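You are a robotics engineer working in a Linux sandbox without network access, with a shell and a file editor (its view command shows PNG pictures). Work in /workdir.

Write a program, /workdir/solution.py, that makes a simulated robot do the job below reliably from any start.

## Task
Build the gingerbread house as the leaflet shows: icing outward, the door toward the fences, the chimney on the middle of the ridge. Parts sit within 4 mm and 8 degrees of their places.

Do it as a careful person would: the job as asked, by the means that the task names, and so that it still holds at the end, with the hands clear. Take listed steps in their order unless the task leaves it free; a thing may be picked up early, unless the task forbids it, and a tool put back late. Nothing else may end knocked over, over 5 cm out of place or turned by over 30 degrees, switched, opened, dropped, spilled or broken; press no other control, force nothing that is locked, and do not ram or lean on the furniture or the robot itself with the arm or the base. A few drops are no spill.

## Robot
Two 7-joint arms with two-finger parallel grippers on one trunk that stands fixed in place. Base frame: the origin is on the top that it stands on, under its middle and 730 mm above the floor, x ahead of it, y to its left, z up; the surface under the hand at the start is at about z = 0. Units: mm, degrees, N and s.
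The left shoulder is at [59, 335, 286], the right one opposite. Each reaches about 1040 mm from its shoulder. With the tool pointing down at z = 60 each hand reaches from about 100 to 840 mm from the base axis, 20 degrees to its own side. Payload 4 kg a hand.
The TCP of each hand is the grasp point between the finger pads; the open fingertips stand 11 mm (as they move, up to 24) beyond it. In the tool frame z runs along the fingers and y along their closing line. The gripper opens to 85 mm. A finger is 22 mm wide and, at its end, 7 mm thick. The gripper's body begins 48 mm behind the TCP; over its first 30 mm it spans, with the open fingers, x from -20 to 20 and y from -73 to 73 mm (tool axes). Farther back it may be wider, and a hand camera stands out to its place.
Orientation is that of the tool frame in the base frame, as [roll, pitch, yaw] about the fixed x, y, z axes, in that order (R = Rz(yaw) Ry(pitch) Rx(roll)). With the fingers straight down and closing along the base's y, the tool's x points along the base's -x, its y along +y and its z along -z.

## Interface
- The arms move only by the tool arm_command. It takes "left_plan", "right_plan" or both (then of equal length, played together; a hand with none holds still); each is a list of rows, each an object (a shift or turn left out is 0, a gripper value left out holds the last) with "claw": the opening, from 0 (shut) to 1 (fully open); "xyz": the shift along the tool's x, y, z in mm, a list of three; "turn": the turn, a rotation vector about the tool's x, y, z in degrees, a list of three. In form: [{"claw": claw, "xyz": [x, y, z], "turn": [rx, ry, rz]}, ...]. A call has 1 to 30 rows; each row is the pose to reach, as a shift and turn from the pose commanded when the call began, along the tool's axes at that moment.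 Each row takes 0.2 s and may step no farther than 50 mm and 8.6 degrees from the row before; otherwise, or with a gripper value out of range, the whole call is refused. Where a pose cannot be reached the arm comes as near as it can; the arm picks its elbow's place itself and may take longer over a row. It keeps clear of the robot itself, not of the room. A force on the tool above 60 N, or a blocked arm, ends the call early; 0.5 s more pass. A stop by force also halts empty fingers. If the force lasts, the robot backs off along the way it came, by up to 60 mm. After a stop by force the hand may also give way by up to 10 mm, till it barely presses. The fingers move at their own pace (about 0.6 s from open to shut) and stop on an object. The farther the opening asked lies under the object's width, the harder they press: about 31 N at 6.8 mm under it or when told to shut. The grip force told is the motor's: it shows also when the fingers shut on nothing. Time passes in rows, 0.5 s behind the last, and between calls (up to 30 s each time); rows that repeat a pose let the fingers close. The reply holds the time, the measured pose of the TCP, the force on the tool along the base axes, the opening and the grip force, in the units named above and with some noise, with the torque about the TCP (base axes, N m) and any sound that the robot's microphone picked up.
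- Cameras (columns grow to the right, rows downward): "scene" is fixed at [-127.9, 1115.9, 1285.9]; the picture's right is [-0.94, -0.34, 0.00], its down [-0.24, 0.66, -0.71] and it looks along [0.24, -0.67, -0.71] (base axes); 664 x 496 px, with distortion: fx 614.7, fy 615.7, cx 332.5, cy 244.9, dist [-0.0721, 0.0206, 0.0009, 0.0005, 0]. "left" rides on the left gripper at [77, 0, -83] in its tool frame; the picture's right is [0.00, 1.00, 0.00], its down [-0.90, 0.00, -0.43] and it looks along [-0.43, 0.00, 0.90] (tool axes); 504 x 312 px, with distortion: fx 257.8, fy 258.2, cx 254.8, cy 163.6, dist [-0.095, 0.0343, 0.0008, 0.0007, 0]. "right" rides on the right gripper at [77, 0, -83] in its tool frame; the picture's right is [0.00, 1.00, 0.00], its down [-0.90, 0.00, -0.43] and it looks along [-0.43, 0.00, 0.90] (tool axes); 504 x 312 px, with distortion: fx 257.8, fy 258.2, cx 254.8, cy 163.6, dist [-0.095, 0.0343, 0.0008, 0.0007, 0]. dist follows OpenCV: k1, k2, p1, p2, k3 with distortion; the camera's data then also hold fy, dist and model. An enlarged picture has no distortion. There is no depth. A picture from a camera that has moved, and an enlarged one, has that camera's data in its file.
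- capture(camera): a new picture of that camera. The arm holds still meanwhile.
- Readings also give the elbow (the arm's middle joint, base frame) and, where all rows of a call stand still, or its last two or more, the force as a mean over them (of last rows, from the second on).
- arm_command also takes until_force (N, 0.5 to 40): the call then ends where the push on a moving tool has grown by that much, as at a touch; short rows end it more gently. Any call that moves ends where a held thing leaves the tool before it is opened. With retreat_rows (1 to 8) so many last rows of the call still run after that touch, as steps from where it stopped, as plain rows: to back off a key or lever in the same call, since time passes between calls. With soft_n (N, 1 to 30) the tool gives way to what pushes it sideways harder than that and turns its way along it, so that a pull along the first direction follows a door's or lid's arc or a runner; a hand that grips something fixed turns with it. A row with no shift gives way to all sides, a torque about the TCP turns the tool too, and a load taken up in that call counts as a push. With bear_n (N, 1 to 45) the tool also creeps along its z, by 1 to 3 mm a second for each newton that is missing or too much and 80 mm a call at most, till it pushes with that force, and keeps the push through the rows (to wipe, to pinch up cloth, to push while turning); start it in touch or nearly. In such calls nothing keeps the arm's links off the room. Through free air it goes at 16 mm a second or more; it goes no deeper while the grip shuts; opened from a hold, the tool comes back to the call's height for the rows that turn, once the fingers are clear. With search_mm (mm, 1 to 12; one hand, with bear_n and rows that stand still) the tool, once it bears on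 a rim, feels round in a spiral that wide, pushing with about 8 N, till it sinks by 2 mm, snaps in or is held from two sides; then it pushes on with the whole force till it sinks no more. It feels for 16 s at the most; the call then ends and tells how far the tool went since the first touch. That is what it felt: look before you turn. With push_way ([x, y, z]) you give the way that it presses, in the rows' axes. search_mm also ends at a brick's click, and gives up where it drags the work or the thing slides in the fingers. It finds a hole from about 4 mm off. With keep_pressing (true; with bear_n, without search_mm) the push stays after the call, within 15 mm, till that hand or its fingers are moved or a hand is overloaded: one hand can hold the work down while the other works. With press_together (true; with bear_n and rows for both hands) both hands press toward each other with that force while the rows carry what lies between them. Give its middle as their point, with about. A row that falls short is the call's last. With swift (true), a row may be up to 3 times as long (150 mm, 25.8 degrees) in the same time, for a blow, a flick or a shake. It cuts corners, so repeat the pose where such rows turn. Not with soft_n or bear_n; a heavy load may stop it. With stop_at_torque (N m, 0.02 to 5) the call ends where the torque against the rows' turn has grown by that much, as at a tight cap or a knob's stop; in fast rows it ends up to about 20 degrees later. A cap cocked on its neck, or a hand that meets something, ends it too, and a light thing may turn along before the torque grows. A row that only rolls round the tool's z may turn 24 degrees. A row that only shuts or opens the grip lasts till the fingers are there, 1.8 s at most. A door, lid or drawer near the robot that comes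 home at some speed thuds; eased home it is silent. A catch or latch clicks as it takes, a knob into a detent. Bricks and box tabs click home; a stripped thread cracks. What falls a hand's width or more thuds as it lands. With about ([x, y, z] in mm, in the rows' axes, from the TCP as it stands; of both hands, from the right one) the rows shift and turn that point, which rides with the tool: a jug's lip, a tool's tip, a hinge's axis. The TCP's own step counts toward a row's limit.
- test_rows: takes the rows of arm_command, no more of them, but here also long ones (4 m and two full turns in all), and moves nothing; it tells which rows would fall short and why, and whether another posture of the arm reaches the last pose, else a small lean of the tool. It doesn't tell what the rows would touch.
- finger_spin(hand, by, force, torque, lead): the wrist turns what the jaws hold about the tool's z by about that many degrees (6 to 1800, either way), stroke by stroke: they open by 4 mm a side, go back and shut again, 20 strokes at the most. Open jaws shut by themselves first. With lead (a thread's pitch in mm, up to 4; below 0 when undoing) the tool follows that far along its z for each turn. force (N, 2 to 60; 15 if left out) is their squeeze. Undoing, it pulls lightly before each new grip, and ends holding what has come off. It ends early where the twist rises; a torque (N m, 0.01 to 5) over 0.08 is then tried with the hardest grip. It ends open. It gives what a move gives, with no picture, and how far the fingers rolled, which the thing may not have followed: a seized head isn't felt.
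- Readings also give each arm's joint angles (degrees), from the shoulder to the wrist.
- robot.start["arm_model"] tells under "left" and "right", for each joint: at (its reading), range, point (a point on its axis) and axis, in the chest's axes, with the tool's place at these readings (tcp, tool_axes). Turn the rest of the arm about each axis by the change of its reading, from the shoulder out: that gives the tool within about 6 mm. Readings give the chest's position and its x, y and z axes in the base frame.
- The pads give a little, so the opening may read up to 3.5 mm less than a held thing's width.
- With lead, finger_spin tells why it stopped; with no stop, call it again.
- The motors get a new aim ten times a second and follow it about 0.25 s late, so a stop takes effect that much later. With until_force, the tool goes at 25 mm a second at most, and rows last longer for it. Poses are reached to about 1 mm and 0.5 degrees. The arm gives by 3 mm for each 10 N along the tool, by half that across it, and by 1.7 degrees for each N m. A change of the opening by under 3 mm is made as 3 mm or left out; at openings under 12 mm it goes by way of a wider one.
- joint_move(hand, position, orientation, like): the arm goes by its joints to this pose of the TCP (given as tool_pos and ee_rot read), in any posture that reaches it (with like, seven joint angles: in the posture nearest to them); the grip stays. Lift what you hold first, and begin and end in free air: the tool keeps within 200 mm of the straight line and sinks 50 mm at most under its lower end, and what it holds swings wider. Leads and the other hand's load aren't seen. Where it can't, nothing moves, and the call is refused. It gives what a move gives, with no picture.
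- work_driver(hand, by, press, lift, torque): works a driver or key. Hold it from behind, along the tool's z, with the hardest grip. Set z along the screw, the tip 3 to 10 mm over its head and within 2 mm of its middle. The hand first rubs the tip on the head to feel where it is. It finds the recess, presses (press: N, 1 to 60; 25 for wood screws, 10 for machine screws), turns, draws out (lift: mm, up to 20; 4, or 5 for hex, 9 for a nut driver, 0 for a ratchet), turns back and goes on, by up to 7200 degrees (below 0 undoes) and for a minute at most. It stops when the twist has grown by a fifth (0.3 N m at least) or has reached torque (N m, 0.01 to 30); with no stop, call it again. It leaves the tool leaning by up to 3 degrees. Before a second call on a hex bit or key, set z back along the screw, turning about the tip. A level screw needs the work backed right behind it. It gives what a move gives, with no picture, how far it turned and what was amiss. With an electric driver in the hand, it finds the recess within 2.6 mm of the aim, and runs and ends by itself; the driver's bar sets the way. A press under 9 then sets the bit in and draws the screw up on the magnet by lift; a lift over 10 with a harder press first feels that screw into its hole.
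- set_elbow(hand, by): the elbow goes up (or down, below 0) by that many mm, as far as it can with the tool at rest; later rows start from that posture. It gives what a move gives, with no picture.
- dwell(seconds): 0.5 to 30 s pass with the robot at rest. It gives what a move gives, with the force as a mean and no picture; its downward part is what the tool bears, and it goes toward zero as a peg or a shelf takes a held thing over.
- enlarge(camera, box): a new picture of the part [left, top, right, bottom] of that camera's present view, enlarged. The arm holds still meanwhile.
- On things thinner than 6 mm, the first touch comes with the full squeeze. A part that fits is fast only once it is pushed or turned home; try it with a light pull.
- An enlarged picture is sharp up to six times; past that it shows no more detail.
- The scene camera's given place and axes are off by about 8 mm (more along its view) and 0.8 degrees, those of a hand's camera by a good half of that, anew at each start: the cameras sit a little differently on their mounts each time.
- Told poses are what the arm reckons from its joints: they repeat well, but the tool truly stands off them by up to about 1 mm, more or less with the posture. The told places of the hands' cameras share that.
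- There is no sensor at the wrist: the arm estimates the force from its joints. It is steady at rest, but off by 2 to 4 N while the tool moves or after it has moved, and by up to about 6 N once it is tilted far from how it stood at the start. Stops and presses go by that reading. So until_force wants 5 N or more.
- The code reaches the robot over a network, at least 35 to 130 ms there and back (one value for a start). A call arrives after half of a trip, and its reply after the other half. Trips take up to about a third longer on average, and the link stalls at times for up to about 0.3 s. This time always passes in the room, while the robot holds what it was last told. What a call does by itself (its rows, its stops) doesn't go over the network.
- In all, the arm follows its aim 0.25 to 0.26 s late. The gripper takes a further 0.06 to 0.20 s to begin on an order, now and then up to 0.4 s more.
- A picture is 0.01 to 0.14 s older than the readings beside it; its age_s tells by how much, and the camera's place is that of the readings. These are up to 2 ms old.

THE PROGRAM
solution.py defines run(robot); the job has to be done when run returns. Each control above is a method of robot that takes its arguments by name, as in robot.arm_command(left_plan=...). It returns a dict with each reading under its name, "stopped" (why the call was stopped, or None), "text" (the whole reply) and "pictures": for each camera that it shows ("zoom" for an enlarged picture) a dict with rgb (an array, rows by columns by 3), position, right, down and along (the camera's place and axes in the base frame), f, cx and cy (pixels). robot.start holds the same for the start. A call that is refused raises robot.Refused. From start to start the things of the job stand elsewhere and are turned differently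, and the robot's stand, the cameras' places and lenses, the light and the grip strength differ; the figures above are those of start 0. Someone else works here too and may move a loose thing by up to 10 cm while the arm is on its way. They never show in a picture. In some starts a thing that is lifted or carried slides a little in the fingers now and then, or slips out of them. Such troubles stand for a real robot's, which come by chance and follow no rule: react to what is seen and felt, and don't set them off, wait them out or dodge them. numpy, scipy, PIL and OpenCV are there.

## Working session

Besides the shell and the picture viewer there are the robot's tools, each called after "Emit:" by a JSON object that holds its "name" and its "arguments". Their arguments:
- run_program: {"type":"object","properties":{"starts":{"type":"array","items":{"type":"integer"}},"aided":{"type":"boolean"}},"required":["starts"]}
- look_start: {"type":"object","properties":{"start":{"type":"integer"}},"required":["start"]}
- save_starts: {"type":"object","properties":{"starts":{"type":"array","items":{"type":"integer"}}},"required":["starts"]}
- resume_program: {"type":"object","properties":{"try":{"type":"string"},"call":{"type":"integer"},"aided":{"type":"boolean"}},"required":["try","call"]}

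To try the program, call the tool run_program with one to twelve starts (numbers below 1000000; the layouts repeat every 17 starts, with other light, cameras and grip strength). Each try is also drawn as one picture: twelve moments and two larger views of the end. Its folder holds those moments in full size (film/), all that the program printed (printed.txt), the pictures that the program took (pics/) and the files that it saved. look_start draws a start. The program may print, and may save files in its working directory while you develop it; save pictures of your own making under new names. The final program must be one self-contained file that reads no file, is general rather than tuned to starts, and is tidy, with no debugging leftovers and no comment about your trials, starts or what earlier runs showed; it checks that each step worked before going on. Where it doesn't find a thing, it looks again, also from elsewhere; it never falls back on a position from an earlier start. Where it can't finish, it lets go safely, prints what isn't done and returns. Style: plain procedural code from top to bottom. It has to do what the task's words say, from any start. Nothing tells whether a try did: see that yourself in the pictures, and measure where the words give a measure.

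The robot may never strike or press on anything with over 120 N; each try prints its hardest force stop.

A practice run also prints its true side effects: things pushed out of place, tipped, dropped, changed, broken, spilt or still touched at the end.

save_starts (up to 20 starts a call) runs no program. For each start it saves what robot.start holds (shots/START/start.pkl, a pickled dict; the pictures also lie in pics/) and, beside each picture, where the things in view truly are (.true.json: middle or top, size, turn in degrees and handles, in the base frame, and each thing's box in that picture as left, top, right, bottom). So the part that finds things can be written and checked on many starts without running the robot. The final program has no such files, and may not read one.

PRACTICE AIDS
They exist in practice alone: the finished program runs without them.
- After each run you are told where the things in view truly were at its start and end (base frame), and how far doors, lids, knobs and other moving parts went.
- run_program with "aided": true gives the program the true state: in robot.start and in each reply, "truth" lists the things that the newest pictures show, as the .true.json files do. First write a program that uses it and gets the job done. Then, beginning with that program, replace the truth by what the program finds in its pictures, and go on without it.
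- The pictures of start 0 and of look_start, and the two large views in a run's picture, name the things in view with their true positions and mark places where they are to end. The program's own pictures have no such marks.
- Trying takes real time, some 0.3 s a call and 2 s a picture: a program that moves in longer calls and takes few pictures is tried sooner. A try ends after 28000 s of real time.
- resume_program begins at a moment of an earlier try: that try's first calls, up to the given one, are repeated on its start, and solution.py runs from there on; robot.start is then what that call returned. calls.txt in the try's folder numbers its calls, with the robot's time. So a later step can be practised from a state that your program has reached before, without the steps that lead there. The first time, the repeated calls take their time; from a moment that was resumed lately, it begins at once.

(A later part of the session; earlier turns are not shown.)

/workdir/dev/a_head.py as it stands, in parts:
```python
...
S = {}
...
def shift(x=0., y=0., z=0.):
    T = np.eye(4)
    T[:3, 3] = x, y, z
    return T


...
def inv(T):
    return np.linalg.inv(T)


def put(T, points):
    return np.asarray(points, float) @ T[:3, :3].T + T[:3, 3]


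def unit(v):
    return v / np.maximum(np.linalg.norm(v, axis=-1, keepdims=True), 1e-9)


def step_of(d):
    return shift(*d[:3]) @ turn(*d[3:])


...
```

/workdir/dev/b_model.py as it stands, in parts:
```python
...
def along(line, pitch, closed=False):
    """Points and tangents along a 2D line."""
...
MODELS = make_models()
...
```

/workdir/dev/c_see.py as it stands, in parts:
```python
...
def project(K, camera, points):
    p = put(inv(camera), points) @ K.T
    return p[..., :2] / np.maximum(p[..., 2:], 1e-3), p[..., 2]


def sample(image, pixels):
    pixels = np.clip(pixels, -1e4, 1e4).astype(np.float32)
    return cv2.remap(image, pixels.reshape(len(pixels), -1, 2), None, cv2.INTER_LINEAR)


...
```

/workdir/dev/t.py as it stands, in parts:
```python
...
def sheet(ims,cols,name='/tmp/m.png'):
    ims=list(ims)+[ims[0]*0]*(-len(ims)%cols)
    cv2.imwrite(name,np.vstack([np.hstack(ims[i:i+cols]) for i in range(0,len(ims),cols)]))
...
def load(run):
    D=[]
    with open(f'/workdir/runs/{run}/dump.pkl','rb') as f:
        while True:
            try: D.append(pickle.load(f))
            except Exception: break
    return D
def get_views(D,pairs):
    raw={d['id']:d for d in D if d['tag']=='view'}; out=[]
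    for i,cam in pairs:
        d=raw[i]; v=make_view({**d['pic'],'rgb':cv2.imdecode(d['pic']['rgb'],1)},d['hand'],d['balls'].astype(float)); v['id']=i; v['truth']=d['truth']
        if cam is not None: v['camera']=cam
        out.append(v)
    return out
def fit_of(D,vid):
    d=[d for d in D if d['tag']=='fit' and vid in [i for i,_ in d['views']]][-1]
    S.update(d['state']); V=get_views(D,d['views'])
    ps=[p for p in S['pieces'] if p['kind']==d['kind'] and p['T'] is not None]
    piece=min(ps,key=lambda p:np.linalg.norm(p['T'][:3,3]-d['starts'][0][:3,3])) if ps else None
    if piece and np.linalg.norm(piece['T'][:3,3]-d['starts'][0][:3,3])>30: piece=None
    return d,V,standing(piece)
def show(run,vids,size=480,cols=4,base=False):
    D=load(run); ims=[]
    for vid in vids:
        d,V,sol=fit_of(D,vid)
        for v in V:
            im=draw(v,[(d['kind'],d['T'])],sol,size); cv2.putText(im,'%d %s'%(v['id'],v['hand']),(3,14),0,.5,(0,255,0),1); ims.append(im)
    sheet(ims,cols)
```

View /workdir/start0/pics/000_scene.png

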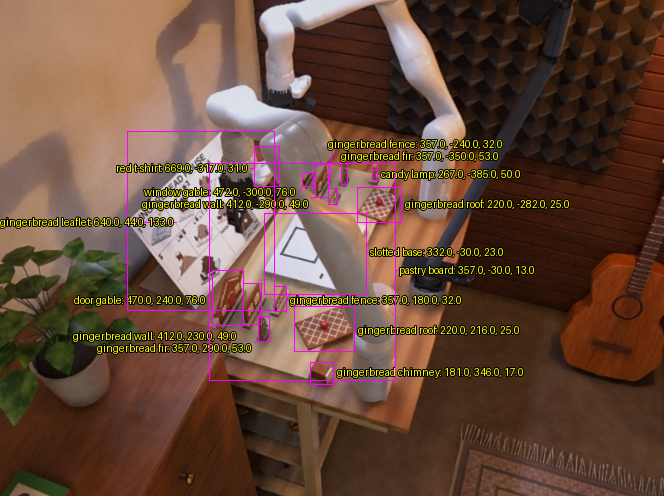

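```bash
cd /workdir/runs; awk '/== door gable/,0' 012_start4/log.txt | cut -c1-210 | head -70
```

```text
  78 == door gable call 40 real 91
  95   confirm True v[24] sure 0.80 moved [-0.  -0.5  0.5 -0.1 -0.1 -0.1] true [470, 240, 76] yaw -90 tilt 0 err [ 2.2 -0.3  0.7]
  95   grip left w 7 lean 0 yaw 90
 110   still True v25 [ 0.1 -0.   0.2  0.  -0.2 -0. ] true [470, 240, 76] yaw -90 tilt 0 err [ 2.  -0.4  0.9]
 114   still True v26 [-0.1  0.   0.3  0.1 -0.1  0.1] true [470, 240, 76] yaw -90 tilt 0 err [ 1.8 -0.4  1.2]
 116   squeeze True 0 5.6 34.2
 131     held v[27, 28] sure 0.74 moved [ 0.8  0.1 -0.2 -0.  -0.1 -0.2] | goal [ 0.1  0.2 41.7 -0.   0.1 -0.5] true [315, -29, 125] yaw -90 tilt 1 err [ 1.9 -0.8  1.1]
 134     held v[29, 30] sure 0.72 moved [-0.   0.2 -0.1  0.1  0.   0. ] | goal [ 0.1  0.3 41.3  0.   0.1  0.1] true [315, -29, 125] yaw -90 tilt 1 err [ 1.9 -0.7  0.7]
 134   lined True [ 0.1  0.3 -0.7  0.   0.1  0.1]
 138     held v[31, 32] sure 0.73 moved [-0.6 -0.3  0.8 -0.2 -0.  -0.1] | goal [-0.5  0.1 18.2 -0.2  0.1 -0.1] true [315, -29, 101] yaw -90 tilt 1 err [ 1.3 -0.8  1.6]
 138   lined True [-0.5  0.1  0.2 -0.2  0.1 -0.1]
 143     held v[33, 34] sure 0.69 moved [ 0.8  0.6 -0.8  0.4 -0.3  0.2] | goal [ 0.6  0.5  0.4  0.3 -0.2  0.1] true [315, -30, 84] yaw -90 tilt 1 err [2.  0.2 0.8]
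 143   lined True [ 0.6  0.5  0.1  0.3 -0.2  0.1]
 153   sits door gable True [2.1 1.8] v[35, 36] sure 0.78 moved [-0.7 -0.6 -0.1 -0.3 -1.6 -0.5] true [313, -29, 84] yaw -90 tilt 2 err [ 1.6 -1.1  0.6]
 153 == window gable call 76 real 205
 160   confirm True v[37] sure 0.89 moved [ 0.2  0.5 -0.9 -0.1  0.4  0.2] true [472, -300, 76] yaw -90 tilt 0 err [ 1.   0.5 -1. ]
 160   grip right w 7 lean 0 yaw -90
 174   still True v38 [-0.6  0.8  1.   0.1 -0.4 -0.1] true [472, -300, 76] yaw -90 tilt 0 err [0.  1.2 0. ]
 178   still True v39 [-0.1  0.1  0.2  0.  -0.   0. ] true [472, -300, 76] yaw -90 tilt 0 err [-0.1  1.3  0.2]
 180   squeeze True 0 5.2 33.7
 201     held v[40, 41] sure 0.80 moved [ 0.  -0.6  0.6  0.1 -0.1 -0.3] | goal [ 0.2 -0.5 42.   0.2 -0.1 -0.5] true [418, -30, 126] yaw 90 tilt 0 err [-0.8  0.6  0.4]
 202     held v[42, 43] sure 0.81 moved [ 0.2  0.3 -0.4  0.1 -0.1 -0. ] | goal [-0.   0.6 41.5  0.3 -0.1  0. ] true [418, -31, 126] yaw 90 tilt 0 err [-0.5  0.6 -0.1]
 202   lined True [-0.   0.6 -0.5  0.3 -0.1  0. ]
 205     held v[44, 45] sure 0.80 moved [-0.   0.6 -0.6  0.  -0.1 -0.1] | goal [ 0.5  0.2 17.4  0.3 -0.2 -0. ] true [418, -30, 102] yaw 90 tilt 0 err [-0.9  0.1 -0.2]
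 205   lined True [ 0.5  0.2 -0.6  0.3 -0.2 -0. ]
 207     held v[46, 47] sure 0.73 moved [ 0.3 -1.   0.6 -0.3  0.  -0. ] | goal [ 0.5 -0.7  0.4  0.1 -0.2 -0.1] true [418, -30, 85] yaw 90 tilt 0 err [-0.9  0.7 -0.2]
 207   lined True [ 0.5 -0.7  0.1  0.1 -0.2 -0.1]
 217   sits window gable False [10.2  9.2] v[48, 49] sure 0.83 moved [-0.5 -0.2  0.3  0.3  9.4 -0.7] true [407, -29, 83] yaw 90 tilt 10 err [0.2 0.3 1.3]
 229   confirm True v[50, 51] sure 0.74 moved [-0.1  1.5  0.   0.8 -0.2 -0.7] true [407, -29, 83] yaw 90 tilt 10 err [-1.3 -0.4  0.5]
 229   grip right w 7 lean 0 yaw 90
 234   still True v52 [ 0.1  0.1  0.1  0.1 -0.2 -0.1] true [407, -29, 83] yaw 90 tilt 10 err [-1.3 -0.4  0.5]
 239   still True v53 [ 0.1  0.1  0.1  0.  -0.1 -0. ] true [407, -29, 83] yaw 90 tilt 10 err [-1.2 -0.4  0.6]
 240   squeeze True 0 5.2 33.3
 248     held v[54, 55] sure 0.83 moved [ 0.   0.1 -0.3  0.2 -0.1  0.1] | goal [ 0.1  0.  41.8  0.2 -0.1  0.1] true [418, -30, 126] yaw 90 tilt 0 err [-0.8  0.1  0.2]
 249     held v[56, 57] sure 0.80 moved [-0.  -0.2  0.1 -0.   0.   0.1] | goal [ 0.1 -0.1 41.9  0.2 -0.1  0.2] true [418, -30, 126] yaw 90 tilt 0 err [-0.7  0.3  0.3]
 249   lined True [ 0.1 -0.1 -0.1  0.2 -0.1  0.2]
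 251     held v[58, 59] sure 0.81 moved [ 0.2 -0.  -0.2 -0.1  0.  -0.1] | goal [ 0.5 -0.1 17.6  0.  -0.1  0.1] true [418, -30, 102] yaw 90 tilt 0 err [-1.1  0.  -0. ]
 251   lined True [ 0.5 -0.1 -0.4  0.  -0.1  0.1]
 254     held v[60, 61] sure 0.77 moved [ 0.1  0.5  0.1  0.5 -0.2 -0.3] | goal [ 0.7  0.6  0.2  0.7 -0.5 -0.2] true [418, -30, 84] yaw 90 tilt 0 err [-0.8  0.1  0.6]
 254   lined True [ 0.7  0.6 -0.1  0.7 -0.5 -0.2]
 262   sits window gable True [0.7 0.4] v[62, 63] sure 0.74 moved [-0.4 -1.1 -0.3 -0.5  0.1  0.2] true [418, -30, 84] yaw 90 tilt 0 err [-0.6  0.6  0.3]
 262 == left wall call 147 real 402
 273   confirm True v[64] sure 0.86 moved [ 0.4 -1.5 -0.6  0.   0.   0.1] true [412, 230, 49] yaw -90 tilt 0 err [ 0.7 -1.4 -0.9]
 273   grip left w 7 lean 0 yaw -90
 288   still True v65 [-0.3  0.8  0.7  0.1 -0.2  0.1] true [412, 230, 49] yaw -90 tilt 0 err [ 0.3 -0.7 -0.2]
 292   still True v66 [-0.1  0.2  0.1  0.  -0.  -0. ] true [412, 230, 49] yaw -90 tilt 0 err [ 0.2 -0.5 -0.1]
 294   squeeze True 0 4.4 32.6
 305     held v[67, 68] sure 0.80 moved [-1.9  1.1 -0.6 -0.3  0.8  0.3] | goal [ -1.7  -0.1 127.4  -0.5   0.6  25.5] true [367, 26, 184] yaw -155 tilt 0 err [0.2 1.9 0.4]
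 306     held v[69, 70] sure 0.84 moved [-0.7  0.2 -0.1  0.1  0.4  0.1] | goal [ -1.   -0.3 128.    0.2   0.4  25.1] true [367, 25, 185] yaw -155 tilt 1 err [-0.4  2.2  0.1]
 306   lined True [-1.   0.2  0.   0.3  0.4  0.1]
 312     held v[71, 72] sure 0.84 moved [-1.1 -0.5 -0.4  0.3  0.6  0. ] | goal [-0.9 -1.6 19.5  0.1  0.5 25.1] true [366, 24, 78] yaw -155 tilt 1 err [-0.6  3.  -1.4]
 313     held v[73, 74] sure 0.87 moved [-0.4  0.2 -0.4  0.2  0.5 -0.1] | goal [-0.2  0.5 20.2  0.4  0.4 25. ] true [368, 24, 78] yaw -155 tilt 2 err [-0.7  2.4 -0.8]
 313   lined True [0.  0.5 0.2 0.5 0.3 0. ]
 315     held v[75, 76] sure 0.87 moved [ 0.  -1.4 -0.3 -0.8  0.1  0.1] | goal [ 0.1 -1.8 17.2 -1.1  0.  -0.1] true [366, 24, 76] yaw 180 tilt 2 err [-0.1  2.4 -1.7]
 316     held v[77, 78] sure 0.87 moved [ 0.1  0.1  0.1 -0.1 -0.1  0.2] | goal [ 0.7 -0.1 17.8  0.1 -0.3  0. ] true [367, 23, 76] yaw 180 tilt 2 err [-0.1  3.  -1.1]
 316   lined True [ 0.7 -0.1 -0.2  0.1 -0.3  0. ]
 316   #184 arm_command ['stopped in row 6 (left hand): the force on the tool changed by as much as was asked; the commanded pose now li']
 318     held v[79, 80] sure 0.81 moved [-0.1  0.4 -0.   0.1  0.2  0.2] | goal [ 0.2  0.5 12.4  0.  -0.1  0.2] true [368, 24, 71] yaw 180 tilt 2 err [-0.5  2.4 -1.6]
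 318   lined False [ 0.2  0.5 12.1  0.  -0.1  0.2]
 319     held v[81, 82] sure 0.87 moved [ 0.  -0.2 -0.1 -0.1 -0.  -0.2] | goal [ 0.2  0.6 17.8  0.1 -0.2  0. ] true [368, 24, 76] yaw 180 tilt 2 err [-0.4  2.4 -1.2]
 320     held v[83, 84] sure 0.87 moved [ 0.1 -0.1  0.2  0.1 -0.1  0. ] | goal [ 0.3  0.5 17.6  0.  -0.3  0.1] true [368, 24, 76] yaw 180 tilt 2 err [-0.5  2.3 -1.4]
 320   lined True [ 0.3  0.5 -0.4  0.  -0.3  0.1]
 320   #193 arm_command ['stopped in row 5 (left hand): the force on the tool changed by as much as was asked; the commanded pose now li']
 322     held v[85, 86] sure 0.80 moved [ 0.1  0.1  0.  -0.2 -0.1  0.2] | goal [ 0.5 -0.2 12.4 -0.1 -0.3  0.2] true [367, 24, 71] yaw 180 tilt 2 err [-0.1  2.2 -1.6]
 322   lined False [ 0.5 -0.2 12.1 -0.1 -0.3  0.2]
 323     held v[87, 88] sure 0.86 moved [ 0.7  0.1  0.   0.  -0.4 -0.2] | goal [ 0.8 -0.5 18.3 -0.1 -0.7  0.1] true [367, 24, 77] yaw 180 tilt 2 err [-0.4  2.1 -1.6]
 324     held v[89, 90] sure 0.87 moved [-0.8 -0.1  0.1  0.   0.5  0.3] | goal [-0.5 -0.4 18.   0.1  0.4  0.4] true [367, 24, 76] yaw 180 tilt 2 err [-0.5  2.6 -0.9]
 324   lined True [-0.5 -0.4  0.   0.1  0.4  0.4]
 324   #202 arm_command ['stopped in row 6 (left hand): the force on the tool changed by as much as was asked; the commanded pose now li']
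 326     held v[91, 92] sure 0.79 moved [ 0.  -0.  -0.1 -0.  -0.  -0.1] | goal [-0.3 -0.4 12.2 -0.3  0.4  0.3] true [367, 24, 71] yaw 180 tilt 2 err [-0.2  2.6 -1.7]
```

```bash
cd /workdir/dev; python3 - <<'E'
exec(open('t.py').read())
show('012_start4',[67,77,79],size=480,cols=2)
E
```

```text
(no output)
```

View /tmp/m.png

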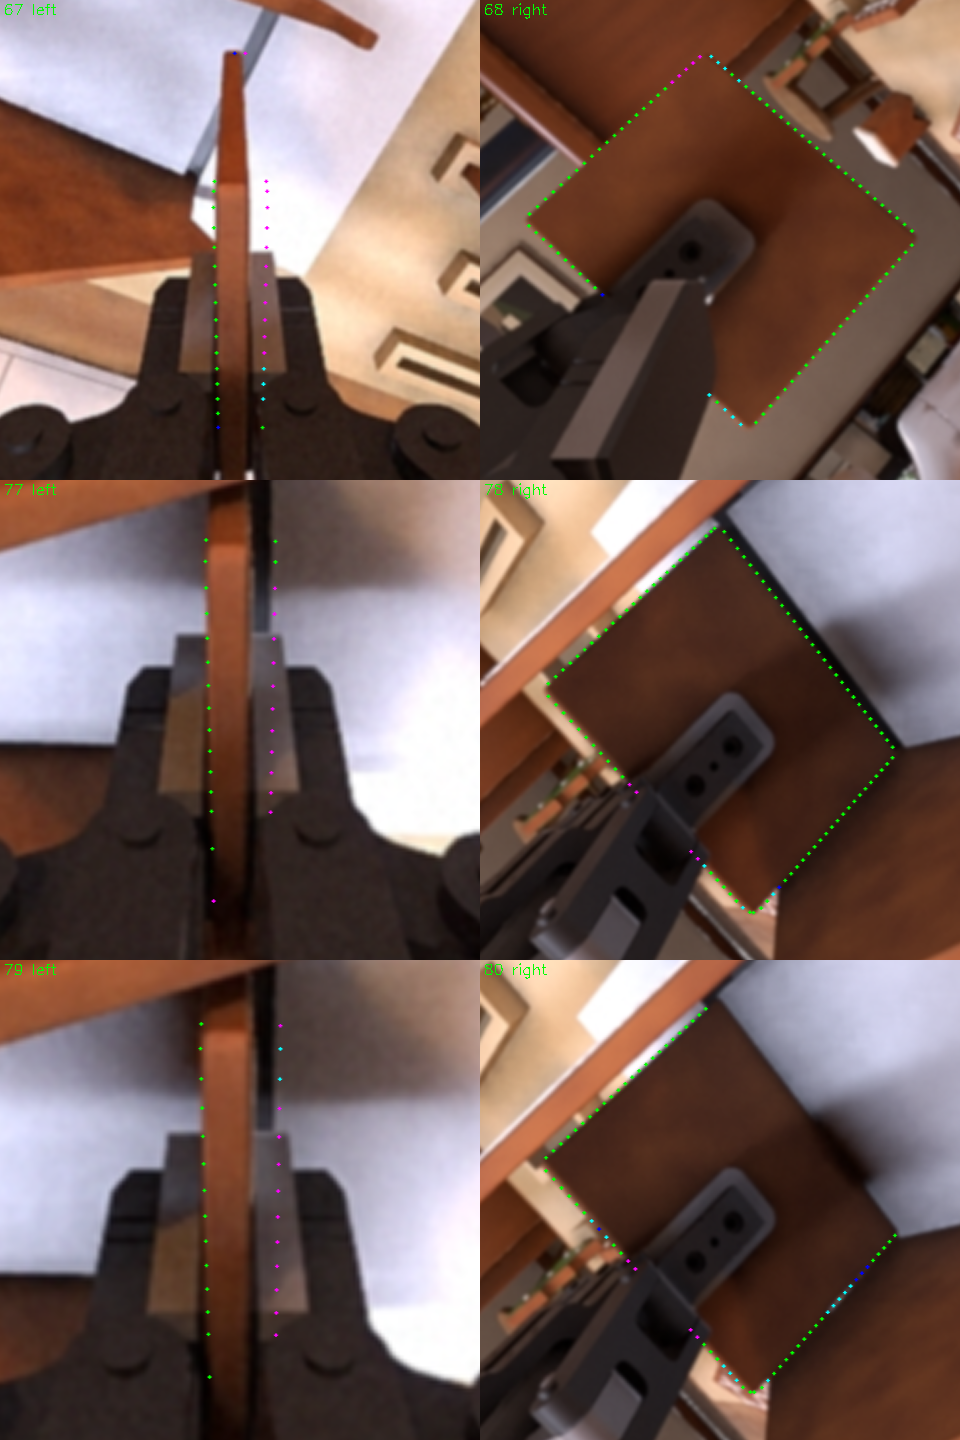

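```bash
cd /workdir; python3 - <<'E'
import json,glob,collections
d=collections.defaultdict(set)
for f in glob.glob('shots/*/pics/*.true.json'):
    for t in json.load(open(f))['things']:
        if any(k in t['name'] for k in ('ginger','gable','lamp','base')): d[t['name']].add(tuple(t['size']))
for k,v in d.items(): print(k,v)
print(json.load(open(glob.glob('shots/4/pics/*scene.true.json')[0]))['things'][:3])
E
grep -h squeeze runs/012_start*/log.txt | cut -c1-60 | sort -k4 | awk '{print $3,$4,$5,$6}' | tr '\n' ';'
```

```text
door gable {(169.0, 10.0, 128.0)}
window gable {(169.0, 7.0, 128.0)}
gingerbread wall {(90.0, 7.0, 73.0)}
gingerbread fir {(52.0, 7.0, 82.0)}
gingerbread fence {(70.0, 7.0, 40.0)}
gingerbread roof {(91.0, 130.0, 25.0)}
gingerbread chimney {(35.0, 29.0, 47.0)}
slotted base {(260.0, 215.0, 22.0)}
gingerbread leaflet {(420.0, 193.0, 265.0)}
candy lamp {(17.0, 17.0, 76.0)}
[{'name': 'door gable', 'centre': [470.0, 240.0, 76.0], 'size': [169.0, 10.0, 128.0], 'yaw': -90.0, 'tilt': 0, 'foot_top_z': [12.0, 140.0], 'box': [226, 264, 269, 312]}, {'name': 'window gable', 'centre': [472.0, -300.0, 76.0], 'size': [169.0, 7.0, 128.0], 'yaw': -90.0, 'tilt': 0, 'foot_top_z': [12.0, 140.0]}, {'name': 'gingerbread wall', 'centre': [412.0, 230.0, 49.0], 'size': [90.0, 7.0, 73.0], 'yaw': -90.0, 'tilt': 0, 'foot_top_z': [12.0, 85.0], 'box': [256, 278, 282, 316]}]
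True 0 4.4 32.6;True 0 5.1 24.4;True 0 5.1 25.1;True 0 5.2 33.3;True 0 5.2 33.7;True 0 5.6 34.2;True 0 5.7 25.1;True 0 5.7 25.2;True 0 5.7 25.3;True 0 6.0 21.5;True 0 6.0 25.8;True 0 6.1 24.4;True 0 6.1 24.5;True 0 6.1 25.1;True 0 6.4 25.2;True 0 6.4 25.3;True 0 6.5 22.5;True 0 6.5 22.7;True 14 19.2 16.0;True 14 19.2 16.1;True 14 19.5 14.0;True 14 19.5 16.2;True 14 19.5 16.5;True 21 26.7 16.7;
```

```bash
cd /workdir/dev; grep -n "==\|squeeze" ../runs/012_start1/log.txt | cut -c1-70 | tr '\n' ';'; grep -A8 "== left fir" ../runs/012_start1/log.txt | cut -c1-150; python3 - <<'E'
exec(open('t.py').read())
D=load('012_start4'); ims=[]
for vid in (27,41,67,64):
    d,V,sol=fit_of(D,vid)
    v=[v for v in V if v['id']==vid][0]
    im=v['image'][...,::-1]; print(vid,im.shape,v['K'][0,0])
    ims.append(cv2.resize(im,(700,435),interpolation=cv2.INTER_CUBIC))
sheet(ims,2)
E
```

```text
24:  80 == door gable call 41 real 95;29: 106   squeeze True 0 5.7 25.1;40: 137 == window gable call 81 real 181;45: 164   squeeze True 0 6.0 25.8;54: 197 == left wall call 118 real 285;59: 220   squeeze True 0 5.7 25.2;70: 250 == right wall call 155 real 378;75: 270   squeeze True 0 5.7 25.3;109: 328 == left roof call 241 real 544;114: 358   squeeze True 14 19.5 16.2;131: 451   squeeze True 14 19.2 16.1;152: 522 == right roof call 362 real 931;157: 544   squeeze True 14 19.2 16.0;167: 578 == chimney call 401 real 1035;178: 630   squeeze True 21 26.7 16.7;188: 662 == left fir call 461 real 1166;193: 681   squeeze True 0 5.1 25.1;202: 712 == right fir call 495 real 1247;207: 731   squeeze True 0 5.1 24.4;217: 764 == lamp call 532 real 1331; 662 == left fir call 461 real 1166
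 670   confirm True v[217] sure 0.55 moved [ 1.6 -0.4  0.7  0.2 -0.5 -0.2] true [357, 290, 53] yaw -90 tilt 0 err [ 0.5 -0.3  0.4]
 670   grip left w 7 lean 0 yaw -90
 675   still True v218 [-0.1  0.  -0.2 -0.3 -0.1  0.3] true [357, 290, 53] yaw -90 tilt 0 err [ 0.3 -0.1  0.2]
 680   still True v219 [ 0.1 -0.  -0.1 -0.  -0.1  0. ] true [357, 290, 53] yaw -90 tilt 0 err [ 0.3 -0.1  0.1]
 681   squeeze True 0 5.1 25.1
 693     held v[220, 221] sure 0.74 moved [-1.6 -1.2 -1.5  0.   1.5  0.4] | goal [-1.3 -1.  76.7  0.1  1.5  0.2] true [282, 67, 139] yaw -90 tilt 0 er
 695     held v[222, 223] sure 0.77 moved [0.1 0.3 0.3 0.4 0.3 0. ] | goal [-0.6 -0.1 78.4  0.5  0.3  0.2] true [281, 68, 140] yaw -90 tilt 1 err [ 0.
 695   lined True [-0.6 -0.1  0.4  0.5  0.3  0.2]
27 (670, 1083, 3) 515.6
41 (313, 504, 3) 242.7
67 (313, 504, 3) 243.1
64 (313, 504, 3) 440.8
```

View /tmp/m.png

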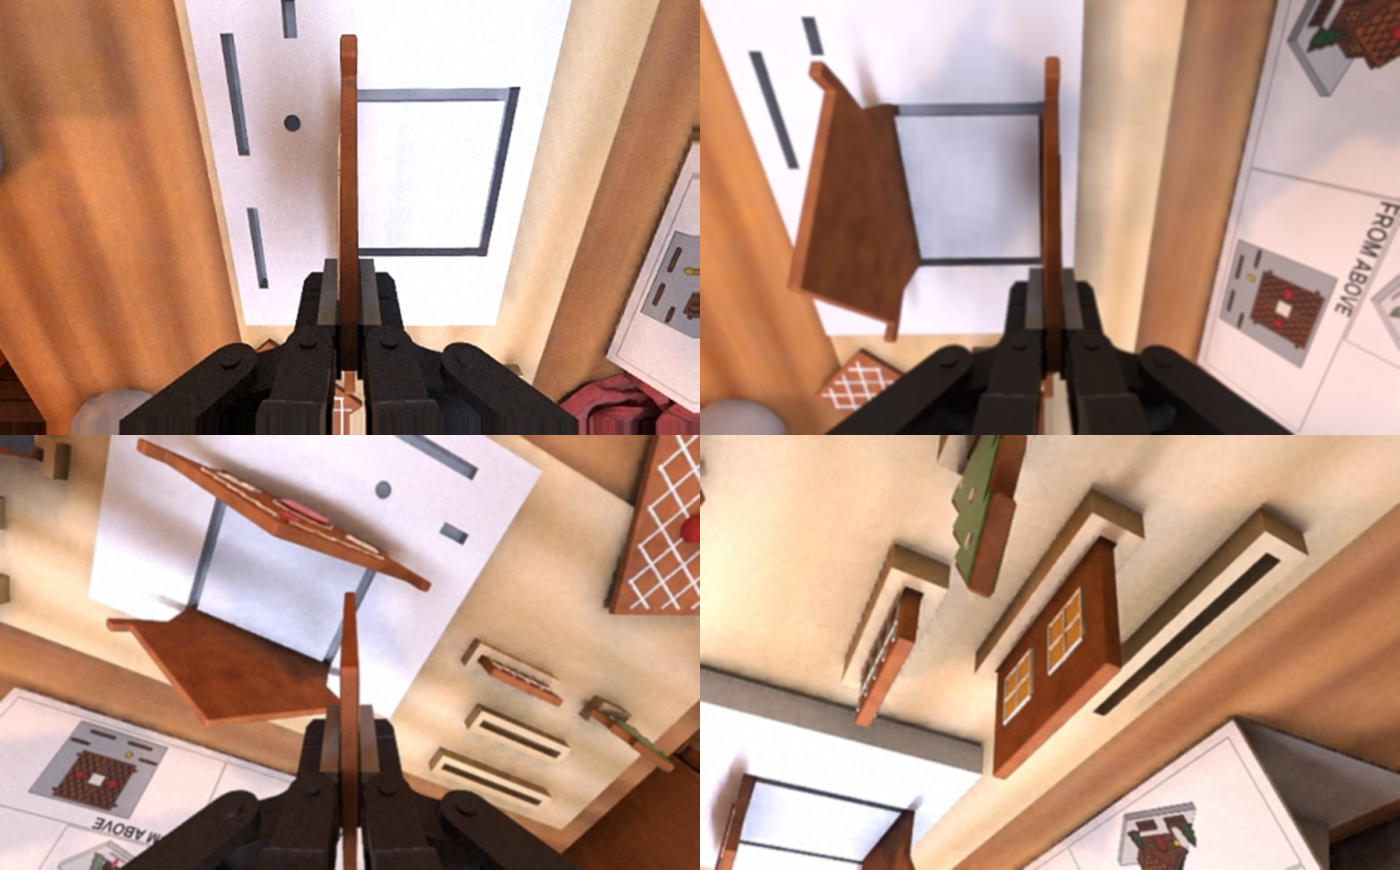

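```bash
cd /workdir/dev; cat > thick.py <<'E'
exec(open('t.py').read())
for run in sys.argv[1:]:
    D=load(run); seen={}
    for d in D:
        if d['tag']!='fit' or d['about'] is None or d['kind'] in('roof','chimney','lamp'): continue
        S.update(d['state']); hand=list(S['held'])[0]; p=S['held'][hand]
        if seen.get(p['name'],0)>=2: continue
        seen[p['name']]=seen.get(p['name'],0)+1
        v=[v for v in get_views(D,d['views']) if v['hand']==hand][0]
        Tt=d['about']; cam=v['told']@step_of(S['mount'][hand])
        s=MODELS[d['kind']]['slabs'][0]; o=s['core']
        pts=np.array([np.r_[0,q+np.array([t[1],-t[0]])] for q,t in along(o,2,True)]); nn=np.array([np.r_[0,t[1],-t[0]] for q,t in along(o,2,True)])
        P=put(inv(Tt)@d['T'],pts); N=nn@(inv(Tt)@d['T'])[:3,:3].T; P[:,1]=0
        eye=put(inv(Tt),cam[:3,3]); ok=((unit(eye-P)*N).sum(1)>.2)&(P[:,0]>14)
        out=[]
        for q in P[ok]:
            ys=np.arange(-6,6.01,.1); px,dep=project(v['K'],cam,put(Tt,q+np.outer(ys,[0,1,0])))
            rgb=sample(v['image'],px[None])[0].astype(float)
            g=np.linalg.norm(np.gradient(gaussian_filter1d(rgb,1.5,axis=0),axis=0),axis=1)
            a=np.argmax(g[15:55])+15; b=np.argmax(g[65:105])+65; out.append((ys[a],ys[b]))
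        out=np.array(out); print(run,p['name'],hand,len(out),'edges',np.median(out,0),'thick %.2f'%np.median(out[:,1]-out[:,0]),'icing side y %+.0f'%-(inv(Tt)@d['T'])[1,0], 'fit y %.1f'%(inv(Tt)@d['T']@shift(*MODELS[d['kind']]['mid']))[1,3])
E
python3 thick.py 012_start1 012_start4 012_start10
```

```text
012_start1 door gable left 47 edges [-4.4  2.9] thick 7.30 icing side y +1 fit y -0.6
012_start1 door gable left 47 edges [-4.5  2.7] thick 7.10 icing side y +1 fit y -0.8
012_start1 window gable right 47 edges [-4.3  1.6] thick 5.90 icing side y +1 fit y -1.3
012_start1 window gable right 47 edges [-4.4  1.5] thick 5.80 icing side y +1 fit y -1.7
012_start1 left wall left 52 edges [-3.45  2.7 ] thick 6.20 icing side y +1 fit y 0.3
012_start1 left wall left 52 edges [-3.6  2.4] thick 6.30 icing side y +1 fit y 0.4
012_start1 right wall right 51 edges [-2.5  2.9] thick 5.50 icing side y +1 fit y -0.2
012_start1 right wall right 51 edges [-2.9  2.5] thick 5.50 icing side y +1 fit y -0.3
012_start1 left fir left 22 edges [-3.15  3.  ] thick 6.20 icing side y +1 fit y 0.3
012_start1 left fir left 22 edges [-3.5  2.8] thick 6.20 icing side y +1 fit y 0.1
012_start1 right fir right 18 edges [-2.3   3.55] thick 5.90 icing side y +1 fit y 0.7
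012_start1 right fir right 18 edges [-2.4   3.45] thick 5.85 icing side y +1 fit y 0.6
012_start4 door gable left 46 edges [-2.95  2.6 ] thick 5.50 icing side y -1 fit y 0.4
012_start4 door gable left 46 edges [-3.1  2.4] thick 5.50 icing side y -1 fit y 0.4
012_start4 window gable right 47 edges [-2.9  3.9] thick 6.80 icing side y +1 fit y 0.2
012_start4 window gable right 47 edges [-3.1  4. ] thick 7.10 icing side y +1 fit y 0.1
012_start4 left wall left 50 edges [-2.5  1.9] thick 4.40 icing side y +1 fit y 1.4
012_start4 left wall left 50 edges [-2.5  1.9] thick 4.55 icing side y +1 fit y 1.8
012_start10 door gable left 46 edges [-3.3  2.5] thick 5.80 icing side y +1 fit y -0.5
012_start10 door gable left 46 edges [-3.7  2.3] thick 5.90 icing side y +1 fit y -1.1
012_start10 window gable right 47 edges [-2.7  3.6] thick 6.70 icing side y +1 fit y 0.3
012_start10 window gable right 47 edges [-3.3  3.4] thick 6.90 icing side y +1 fit y 0.0
012_start10 left wall left 50 edges [-3.6  2.4] thick 6.10 icing side y +1 fit y 0.9
012_start10 left wall left 50 edges [-3.4  2.6] thick 6.05 icing side y +1 fit y 1.6
012_start10 right wall right 51 edges [-3.9  1.9] thick 5.70 icing side y +1 fit y 0.1
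012_start10 right wall right 51 edges [-4.3  1.4] thick 5.70 icing side y +1 fit y 0.3
```

```bash
cd /workdir/dev; python3 - <<'E'
exec(open('t.py').read())
D=load('012_start4'); ims=[]
d,V,sol=fit_of(D,67)
for vid in (66,67,26,27):
    v=get_views(D,[(vid,None)])[0]
    im=v['image'][...,::-1]; K=v['K']; print(vid,im.shape,K[0,0],K[:2,2])
    z=1100/K[0,0]
    ims.append(cv2.warpAffine(im,np.array([[z,0,175-K[0,2]*z],[0,z,480-K[1,2]*z]]),(350,800),flags=cv2.INTER_CUBIC))
sheet(ims,4)
E
cat ../runs/012_start4/printed.txt | head; ls ../runs/012_start4 | head -20
```

```text
66 (313, 504, 3) 243.1 [251.6 163.9]
67 (313, 504, 3) 243.1 [252.1 163.9]
26 (670, 1083, 3) 515.6 [541.5 335. ]
27 (670, 1083, 3) 515.6 [541.5 335. ]
left wall: it does not go in
left wall: it does not go in
left wall: it does not go in
left wall: it does not go in
Not done: left wall, right wall, left roof, right roof, chimney, left fir, right fir, lamp, left fence, right fence
calls.txt
dump.pkl
film
film.png
log.txt
pics
printed.txt
solution.py
```

View /tmp/m.png

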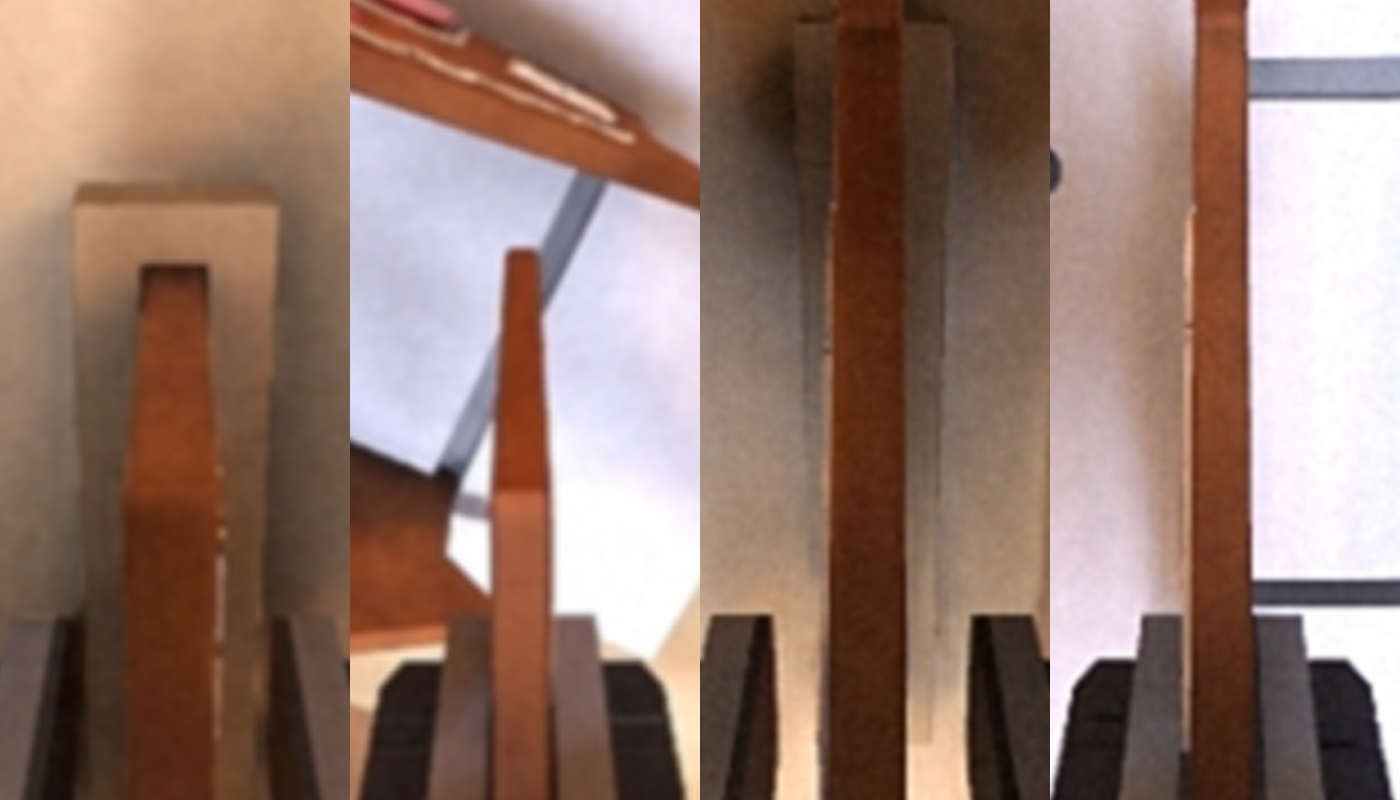

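```bash
cd /workdir/dev; python3 - <<'E'
exec(open('t.py').read())
D=load('012_start4'); ims=[]
d,V,sol=fit_of(D,67)
for vid in (39,41,53,55):
    v=get_views(D,[(vid,None)])[0]
    im=v['image'][...,::-1]; K=v['K']; print(vid,v['hand'],im.shape,K[0,0],K[:2,2])
    z=1100/K[0,0]
    ims.append(cv2.warpAffine(im,np.array([[z,0,175-K[0,2]*z],[0,z,520-K[1,2]*z]]),(350,700),flags=cv2.INTER_CUBIC))
sheet(ims,4)
E
grep -n "claw" ../runs/012_start4/calls.txt | head -8 | cut -c1-200; tail -3 ../runs/012_start4/calls.txt | cut -c1-300
```

```text
39 right (313, 504, 3) 242.7 [244.4 163.9]
41 right (313, 504, 3) 242.7 [244.4 163.9]
53 right (313, 504, 3) 242.7 [244.4 163.9]
55 right (313, 504, 3) 242.7 [244.4 163.9]
435 474.5 s arm_command
436 477.0 s joint_move
437 481.5 s joint_move
```

View /tmp/m.png

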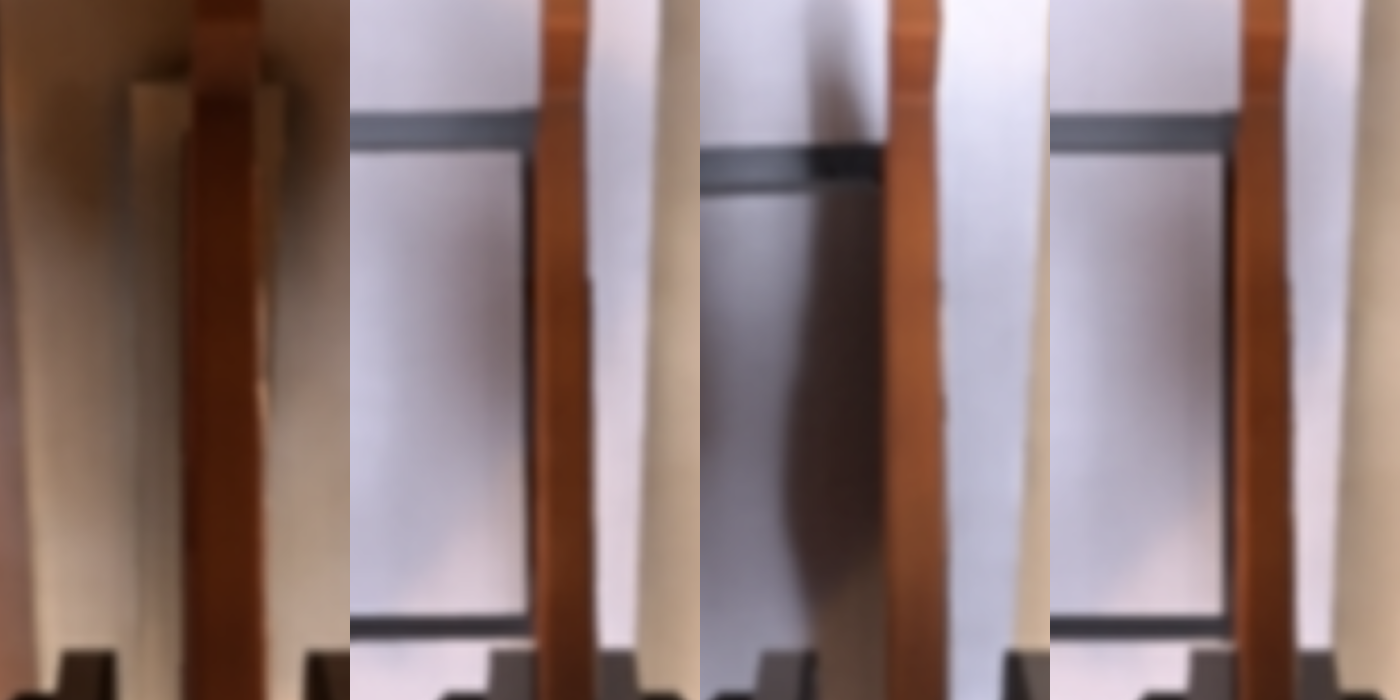

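```bash
cd /workdir/dev; sed -n '109,187p' ../runs/012_start1/log.txt | cut -c1-200 | grep -v "lined\|likely" | head -60
```

```text
 328 == left roof call 241 real 544
 339   confirm True v[118, 119] sure 0.93 moved [ 0.3 -0.3  0.3 -0.2  0.   0.1] true [260, 180, 25] yaw 85 tilt 0 err [-0.4  0.1 -0.1]
 339   grip right w 21 lean 0 yaw -95
 351   still True v120 [-0.1  0.1 -0.  -0.   0.   0. ] true [260, 180, 25] yaw 85 tilt 0 err [-0.5  0.1 -0.1]
 354   still True v121 [-0.3  0.2 -0.3  0.1 -0.1 -0.1] true [260, 180, 25] yaw 85 tilt 0 err [-0.7 -0.2 -0.4]
 358   squeeze True 14 19.5 16.2
 368     held v[122, 123] sure 0.54 moved [ 0.1 -0.1 -0.3 -3.9 -0.6  0.4] | goal [-2.3  0.  39.6 -3.9 -0.6  0.5] true [366, 37, 159] yaw 90 tilt 40 err [-0.2 -0.4  0.1]
 378     held v[124, 125] sure 0.39 moved [ 3.8 -1.4 -4.3  0.8 -3.8 -2.5] | goal [ 6.  -1.4 35.9  0.9 -3.9 -2.5] true [365, 37, 160] yaw -91 tilt 40 err [ 0.  -4.8 -2.1]
 382     held v[126, 127] sure 0.42 moved [ 0.7  0.2 -2.6  1.7  1.4  0.5] | goal [ 2.7  0.3 38.   1.9  1.5  0.3] true [366, 42, 161] yaw -88 tilt 36 err [ 0.6 -6.8 -2.8]
 386     held v[128, 129] sure 0.42 moved [-0.2  0.5 -0.1  0.8 -0.2  0.5] | goal [ 2.2 -0.4 40.   0.6 -0.1  0.8] true [366, 45, 162] yaw -88 tilt 37 err [ 0.1 -7.9 -2.9]
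 391     held v[130, 131] sure 0.40 moved [ 0.4 -0.2  0.1 -0.  -0.3  0.2] | goal [ 3.   0.1  4.1 -0.  -0.4  0.2] true [367, 21, 136] yaw -89 tilt 37 err [-0.2 -7.5 -3.9]
 396     held v[132, 133] sure 0.40 moved [-0.2  0.  -0.3  0.2  1.5  0.3] | goal [0.5 0.3 0.6 0.2 1.1 0.5] true [367, 21, 132] yaw -89 tilt 35 err [ 0.  -8.1 -3.9]
 405   sits left roof False [1.  1.2] v[134, 135] sure 0.00 moved [ 0.  0.  0.  0. -0.  0.] true [365, 90, 47] yaw -90 tilt 0 err [  2.  -77.1  81.1]
 412   confirm False v[136] sure 0.00 moved [ 0.  0.  0.  0. -0.  0.] true [365, 90, 47] yaw -90 tilt 0 err [  2.  -77.1  81.1]
 431   confirm True v[142, 143] sure 0.91 moved [-0.1  0.8  0.7 -0.1 -0.1  0. ] true [365, 90, 47] yaw -90 tilt 0 err [-0.9  0.3 -0.2]
 431   grip left w 21 lean 0 yaw 120
 444   still True v144 [-0.  -0.1  0.  -0.   0.   0. ] true [365, 90, 47] yaw -90 tilt 0 err [-0.8  0.3 -0.2]
 447   still True v145 [-0.   0.  -0.1  0.1  0.1  0. ] true [365, 90, 47] yaw -90 tilt 0 err [-0.8  0.3 -0.3]
 451   squeeze True 14 19.2 16.1
 465     held v[146, 147] sure 0.46 moved [-1.  -1.6 -2.3  1.7  2.2  0.6] | goal [-3.1 -1.7 37.8  1.8  1.9  0.3] true [367, 37, 159] yaw -89 tilt 40 err [ 1.8 -1.7 -1.1]
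 468     held v[148, 149] sure 0.42 moved [-1.8  0.5 -0.6  0.2  2.7 -0.8] | goal [-4.5  0.4 39.4  0.2  3.  -0.9] true [365, 38, 161] yaw -89 tilt 38 err [ 1.3 -2.5 -1.2]
 471     held v[150, 151] sure 0.45 moved [-0.9  0.1 -0.8 -1.2  2.3  0.5] | goal [-3.3  0.  39.2 -1.3  2.1  0.4] true [365, 40, 161] yaw -88 tilt 35 err [ 1.3 -3.9 -2. ]
 474     held v[152, 153] sure 0.43 moved [-0.  -0.4  0.  -0.3  0.1  0.1] | goal [-2.7 -0.6 40.3 -0.4  0.1  0.1] true [366, 40, 162] yaw -89 tilt 33 err [ 1.2 -3.  -2.2]
 479     held v[154, 155] sure 0.44 moved [ 0.8  0.2  0.7  0.9 -1.  -0.3] | goal [-1.7  0.4  4.5  0.5 -0.8 -0.2] true [365, 17, 134] yaw -89 tilt 33 err [ 1.4 -2.4 -2.2]
 482     held v[156, 157] sure 0.47 moved [ 1.2  0.2  0.4  1.7 -2.6 -0. ] | goal [-0.6  0.1  5.1  1.7 -2.7  0.2] true [365, 17, 134] yaw -88 tilt 34 err [ 2.  -1.5 -2.2]
 486     held v[158, 159] sure 0.41 moved [-0.9  0.2 -0.1 -1.3  2.3 -0. ] | goal [-3.8  0.5  3.7 -1.3  2.3 -0.3] true [365, 16, 133] yaw -88 tilt 36 err [ 1.  -3.1 -0.9]
 492     held v[160, 161] sure 0.44 moved [-0.8 -0.2 -0.7 -0.9  1.   0.3] | goal [-2.8 -0.7 40.8 -0.2 -0.   0.2] true [366, 40, 162] yaw -88 tilt 33 err [ 1.3 -2.9 -1.8]
 495     held v[162, 163] sure 0.43 moved [ 0.  -0.2 -0.1 -0.2  0.1  0. ] | goal [-2.5 -0.4 40.3 -0.3  0.1  0.3] true [366, 40, 162] yaw -88 tilt 33 err [ 1.  -2.9 -2.4]
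 499     held v[164, 165] sure 0.45 moved [ 0.3  0.   0.4  0.5 -0.6 -0.2] | goal [-1.9  0.4  4.5  0.2 -0.5  0.1] true [365, 17, 134] yaw -88 tilt 33 err [ 1.4 -2.6 -2.1]
 502     held v[166, 167] sure 0.45 moved [ 0.1  0.   0.2  0.3 -0.1 -0.2] | goal [-2.   0.2  4.3  0.2 -0.4 -0.2] true [365, 17, 134] yaw -89 tilt 33 err [ 1.6 -2.7 -2.2]
 507     held v[168, 169] sure 0.47 moved [ 1.3 -0.8  0.2  1.6 -1.1  0.6] | goal [ 0.6 -0.6  0.6  2.  -1.1  0.5] true [366, 16, 130] yaw -88 tilt 36 err [ 1.8 -2.3 -2.6]
 510     held v[170, 171] sure 0.47 moved [-0.3  0.9  0.4  0.7  0.3 -0.1] | goal [-0.2  0.9  0.9  2.8 -0.9  0.3] true [365, 15, 130] yaw -88 tilt 36 err [ 1.4 -1.7 -1.9]
 513     held v[172, 173] sure 0.46 moved [-0.1  0.1  0.1  0.1  0.4 -0.2] | goal [-1.   0.2  0.8  2.8 -0.4  0.1] true [366, 15, 130] yaw -88 tilt 36 err [ 1.1 -2.3 -1.6]
 522   sits left roof True [1.7 0.3] v[174, 175] sure 0.89 moved [ 0.6  1.3 -1.3 -3.   0.6  0.1] true [365, 13, 127] yaw -90 tilt 40 err [ 0.2 -0.5 -0. ]
 522 == right roof call 362 real 931
 532   confirm True v[176, 177] sure 0.94 moved [ 0.3 -0.5  0.4 -0.2  0.   0.1] true [222, -282, 25] yaw -125 tilt 0 err [-1.2 -1.9 -1.7]
 532   grip right w 21 lean 20 yaw -5
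 538   still True v178 [ 0.3  0.1 -0.2  0.1 -0.   0. ] true [222, -282, 25] yaw -125 tilt 0 err [-1.1 -1.6 -1.9]
 541   still True v179 [ 0.3  0.1 -0.2  0.  -0.  -0. ] true [222, -282, 25] yaw -125 tilt 0 err [-1.  -1.3 -2.1]
 544   squeeze True 14 19.2 16.0
 555     held v[180, 181] sure 0.60 moved [-3.   5.1 -3.6  2.1  0.2 -0.5] | goal [-1.   4.7 36.6  2.1  0.1 -0.6] true [368, -98, 161] yaw -91 tilt 40 err [-5.1 -0.5 -6.4]
 558     held v[182, 183] sure 0.61 moved [-0.1 -0.1 -0.2 -0.1  0.  -0. ] | goal [ 2.1 -0.1 39.9  0.1  0.2 -0. ] true [372, -98, 166] yaw -90 tilt 40 err [-4.6 -0.2 -6.8]
 563     held v[184, 185] sure 0.43 moved [ 0.3  0.1  0.1 -0.  -0.1 -0. ] | goal [ 2.4  0.8  4.1  0.2  0.1 -0.1] true [371, -75, 138] yaw -90 tilt 40 err [-4.6  0.  -6.1]
 566     held v[186, 187] sure 0.43 moved [-0.   0.1 -0.1  0.   0.1 -0. ] | goal [ 2.5  0.5  4.3  0.1  0.1 -0.1] true [371, -75, 138] yaw -90 tilt 40 err [-4.4 -0.1 -5.9]
 570     held v[188, 189] sure 0.42 moved [-0.4  0.3  0.2 -0.1  0.2  0.2] | goal [-0.1 -0.3  0.4  0.1  0.3  0.1] true [372, -74, 134] yaw -90 tilt 40 err [-4.6 -0.5 -6.5]
 578   sits right roof True [1.4 0.6] v[190, 191] sure 0.81 moved [-0.7 -0.  -1.5  0.1 -0.6 -0.6] true [368, -74, 127] yaw -90 tilt 40 err [-0.5 -0.2 -1.2]
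 578 == chimney call 401 real 1035
 587   confirm True v[192, 193] sure 0.92 moved [ 0.4 -1.3  2.1  0.1  0.2  0.2] true [359, 350, 36] yaw -33 tilt 0 err [-0.9  0.1 -0.1]
 587   grip left w 28 lean 0 yaw -33
 600   still False v194 [ 0. -0.  0. -0.  0.  0.] true [308, 328, 36] yaw -35 tilt 0 err [50.1 22.1 -0.1]
 600   HITCH it has been moved
 604   confirm False v[195] sure 0.00 moved [ 0. -0.  0. -0.  0.  0.] true [271, 312, 36] yaw -36 tilt 0 err [87.1 38.1 -0.1]
 616   confirm True v[201, 202] sure 0.87 moved [-1.9  0.6  3.9 -0.9 -3.  -0.2] true [271, 312, 36] yaw -36 tilt 0 err [-0.4  0.2 -0.6]
 616   grip left w 28 lean 20 yaw -35
 622   still True v203 [ 0.1  0.1 -0.   0.1  0.   0.4] true [271, 312, 36] yaw -36 tilt 0 err [-0.4  0.3 -0.6]
 626   still True v204 [0.1 0.1 0.  0.1 0.  0.4] true [271, 312, 36] yaw -36 tilt 0 err [-0.4  0.4 -0.6]
 630   squeeze True 21 26.7 16.7
 642     held v[205, 206] sure 0.57 moved [ 0.7 -2.8  0.8 -2.8 -0.2  1.4] | goal [ 0.7 -3.  32.  -2.6 -0.2  1.4] true [367, -31, 201] yaw -90 tilt 0 err [ 0.6 -1.4  0.6]
 644     held v[207, 208] sure 0.61 moved [ 0.3  0.  -0.1  0.8  0.   0.2] | goal [ 0.2  0.1 31.5  0.7  0.2  0.1] true [367, -29, 201] yaw -92 tilt 3 err [ 0.3 -1.7  0.2]
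 648     held v[209, 210] sure 0.56 moved [-0.6  0.2 -0.  -0.   0.6  0.8] | goal [-0.7  0.3  6.6 -0.   0.8  0.9] true [366, -29, 176] yaw -92 tilt 2 err [ 0.6 -1.3  0.2]
```

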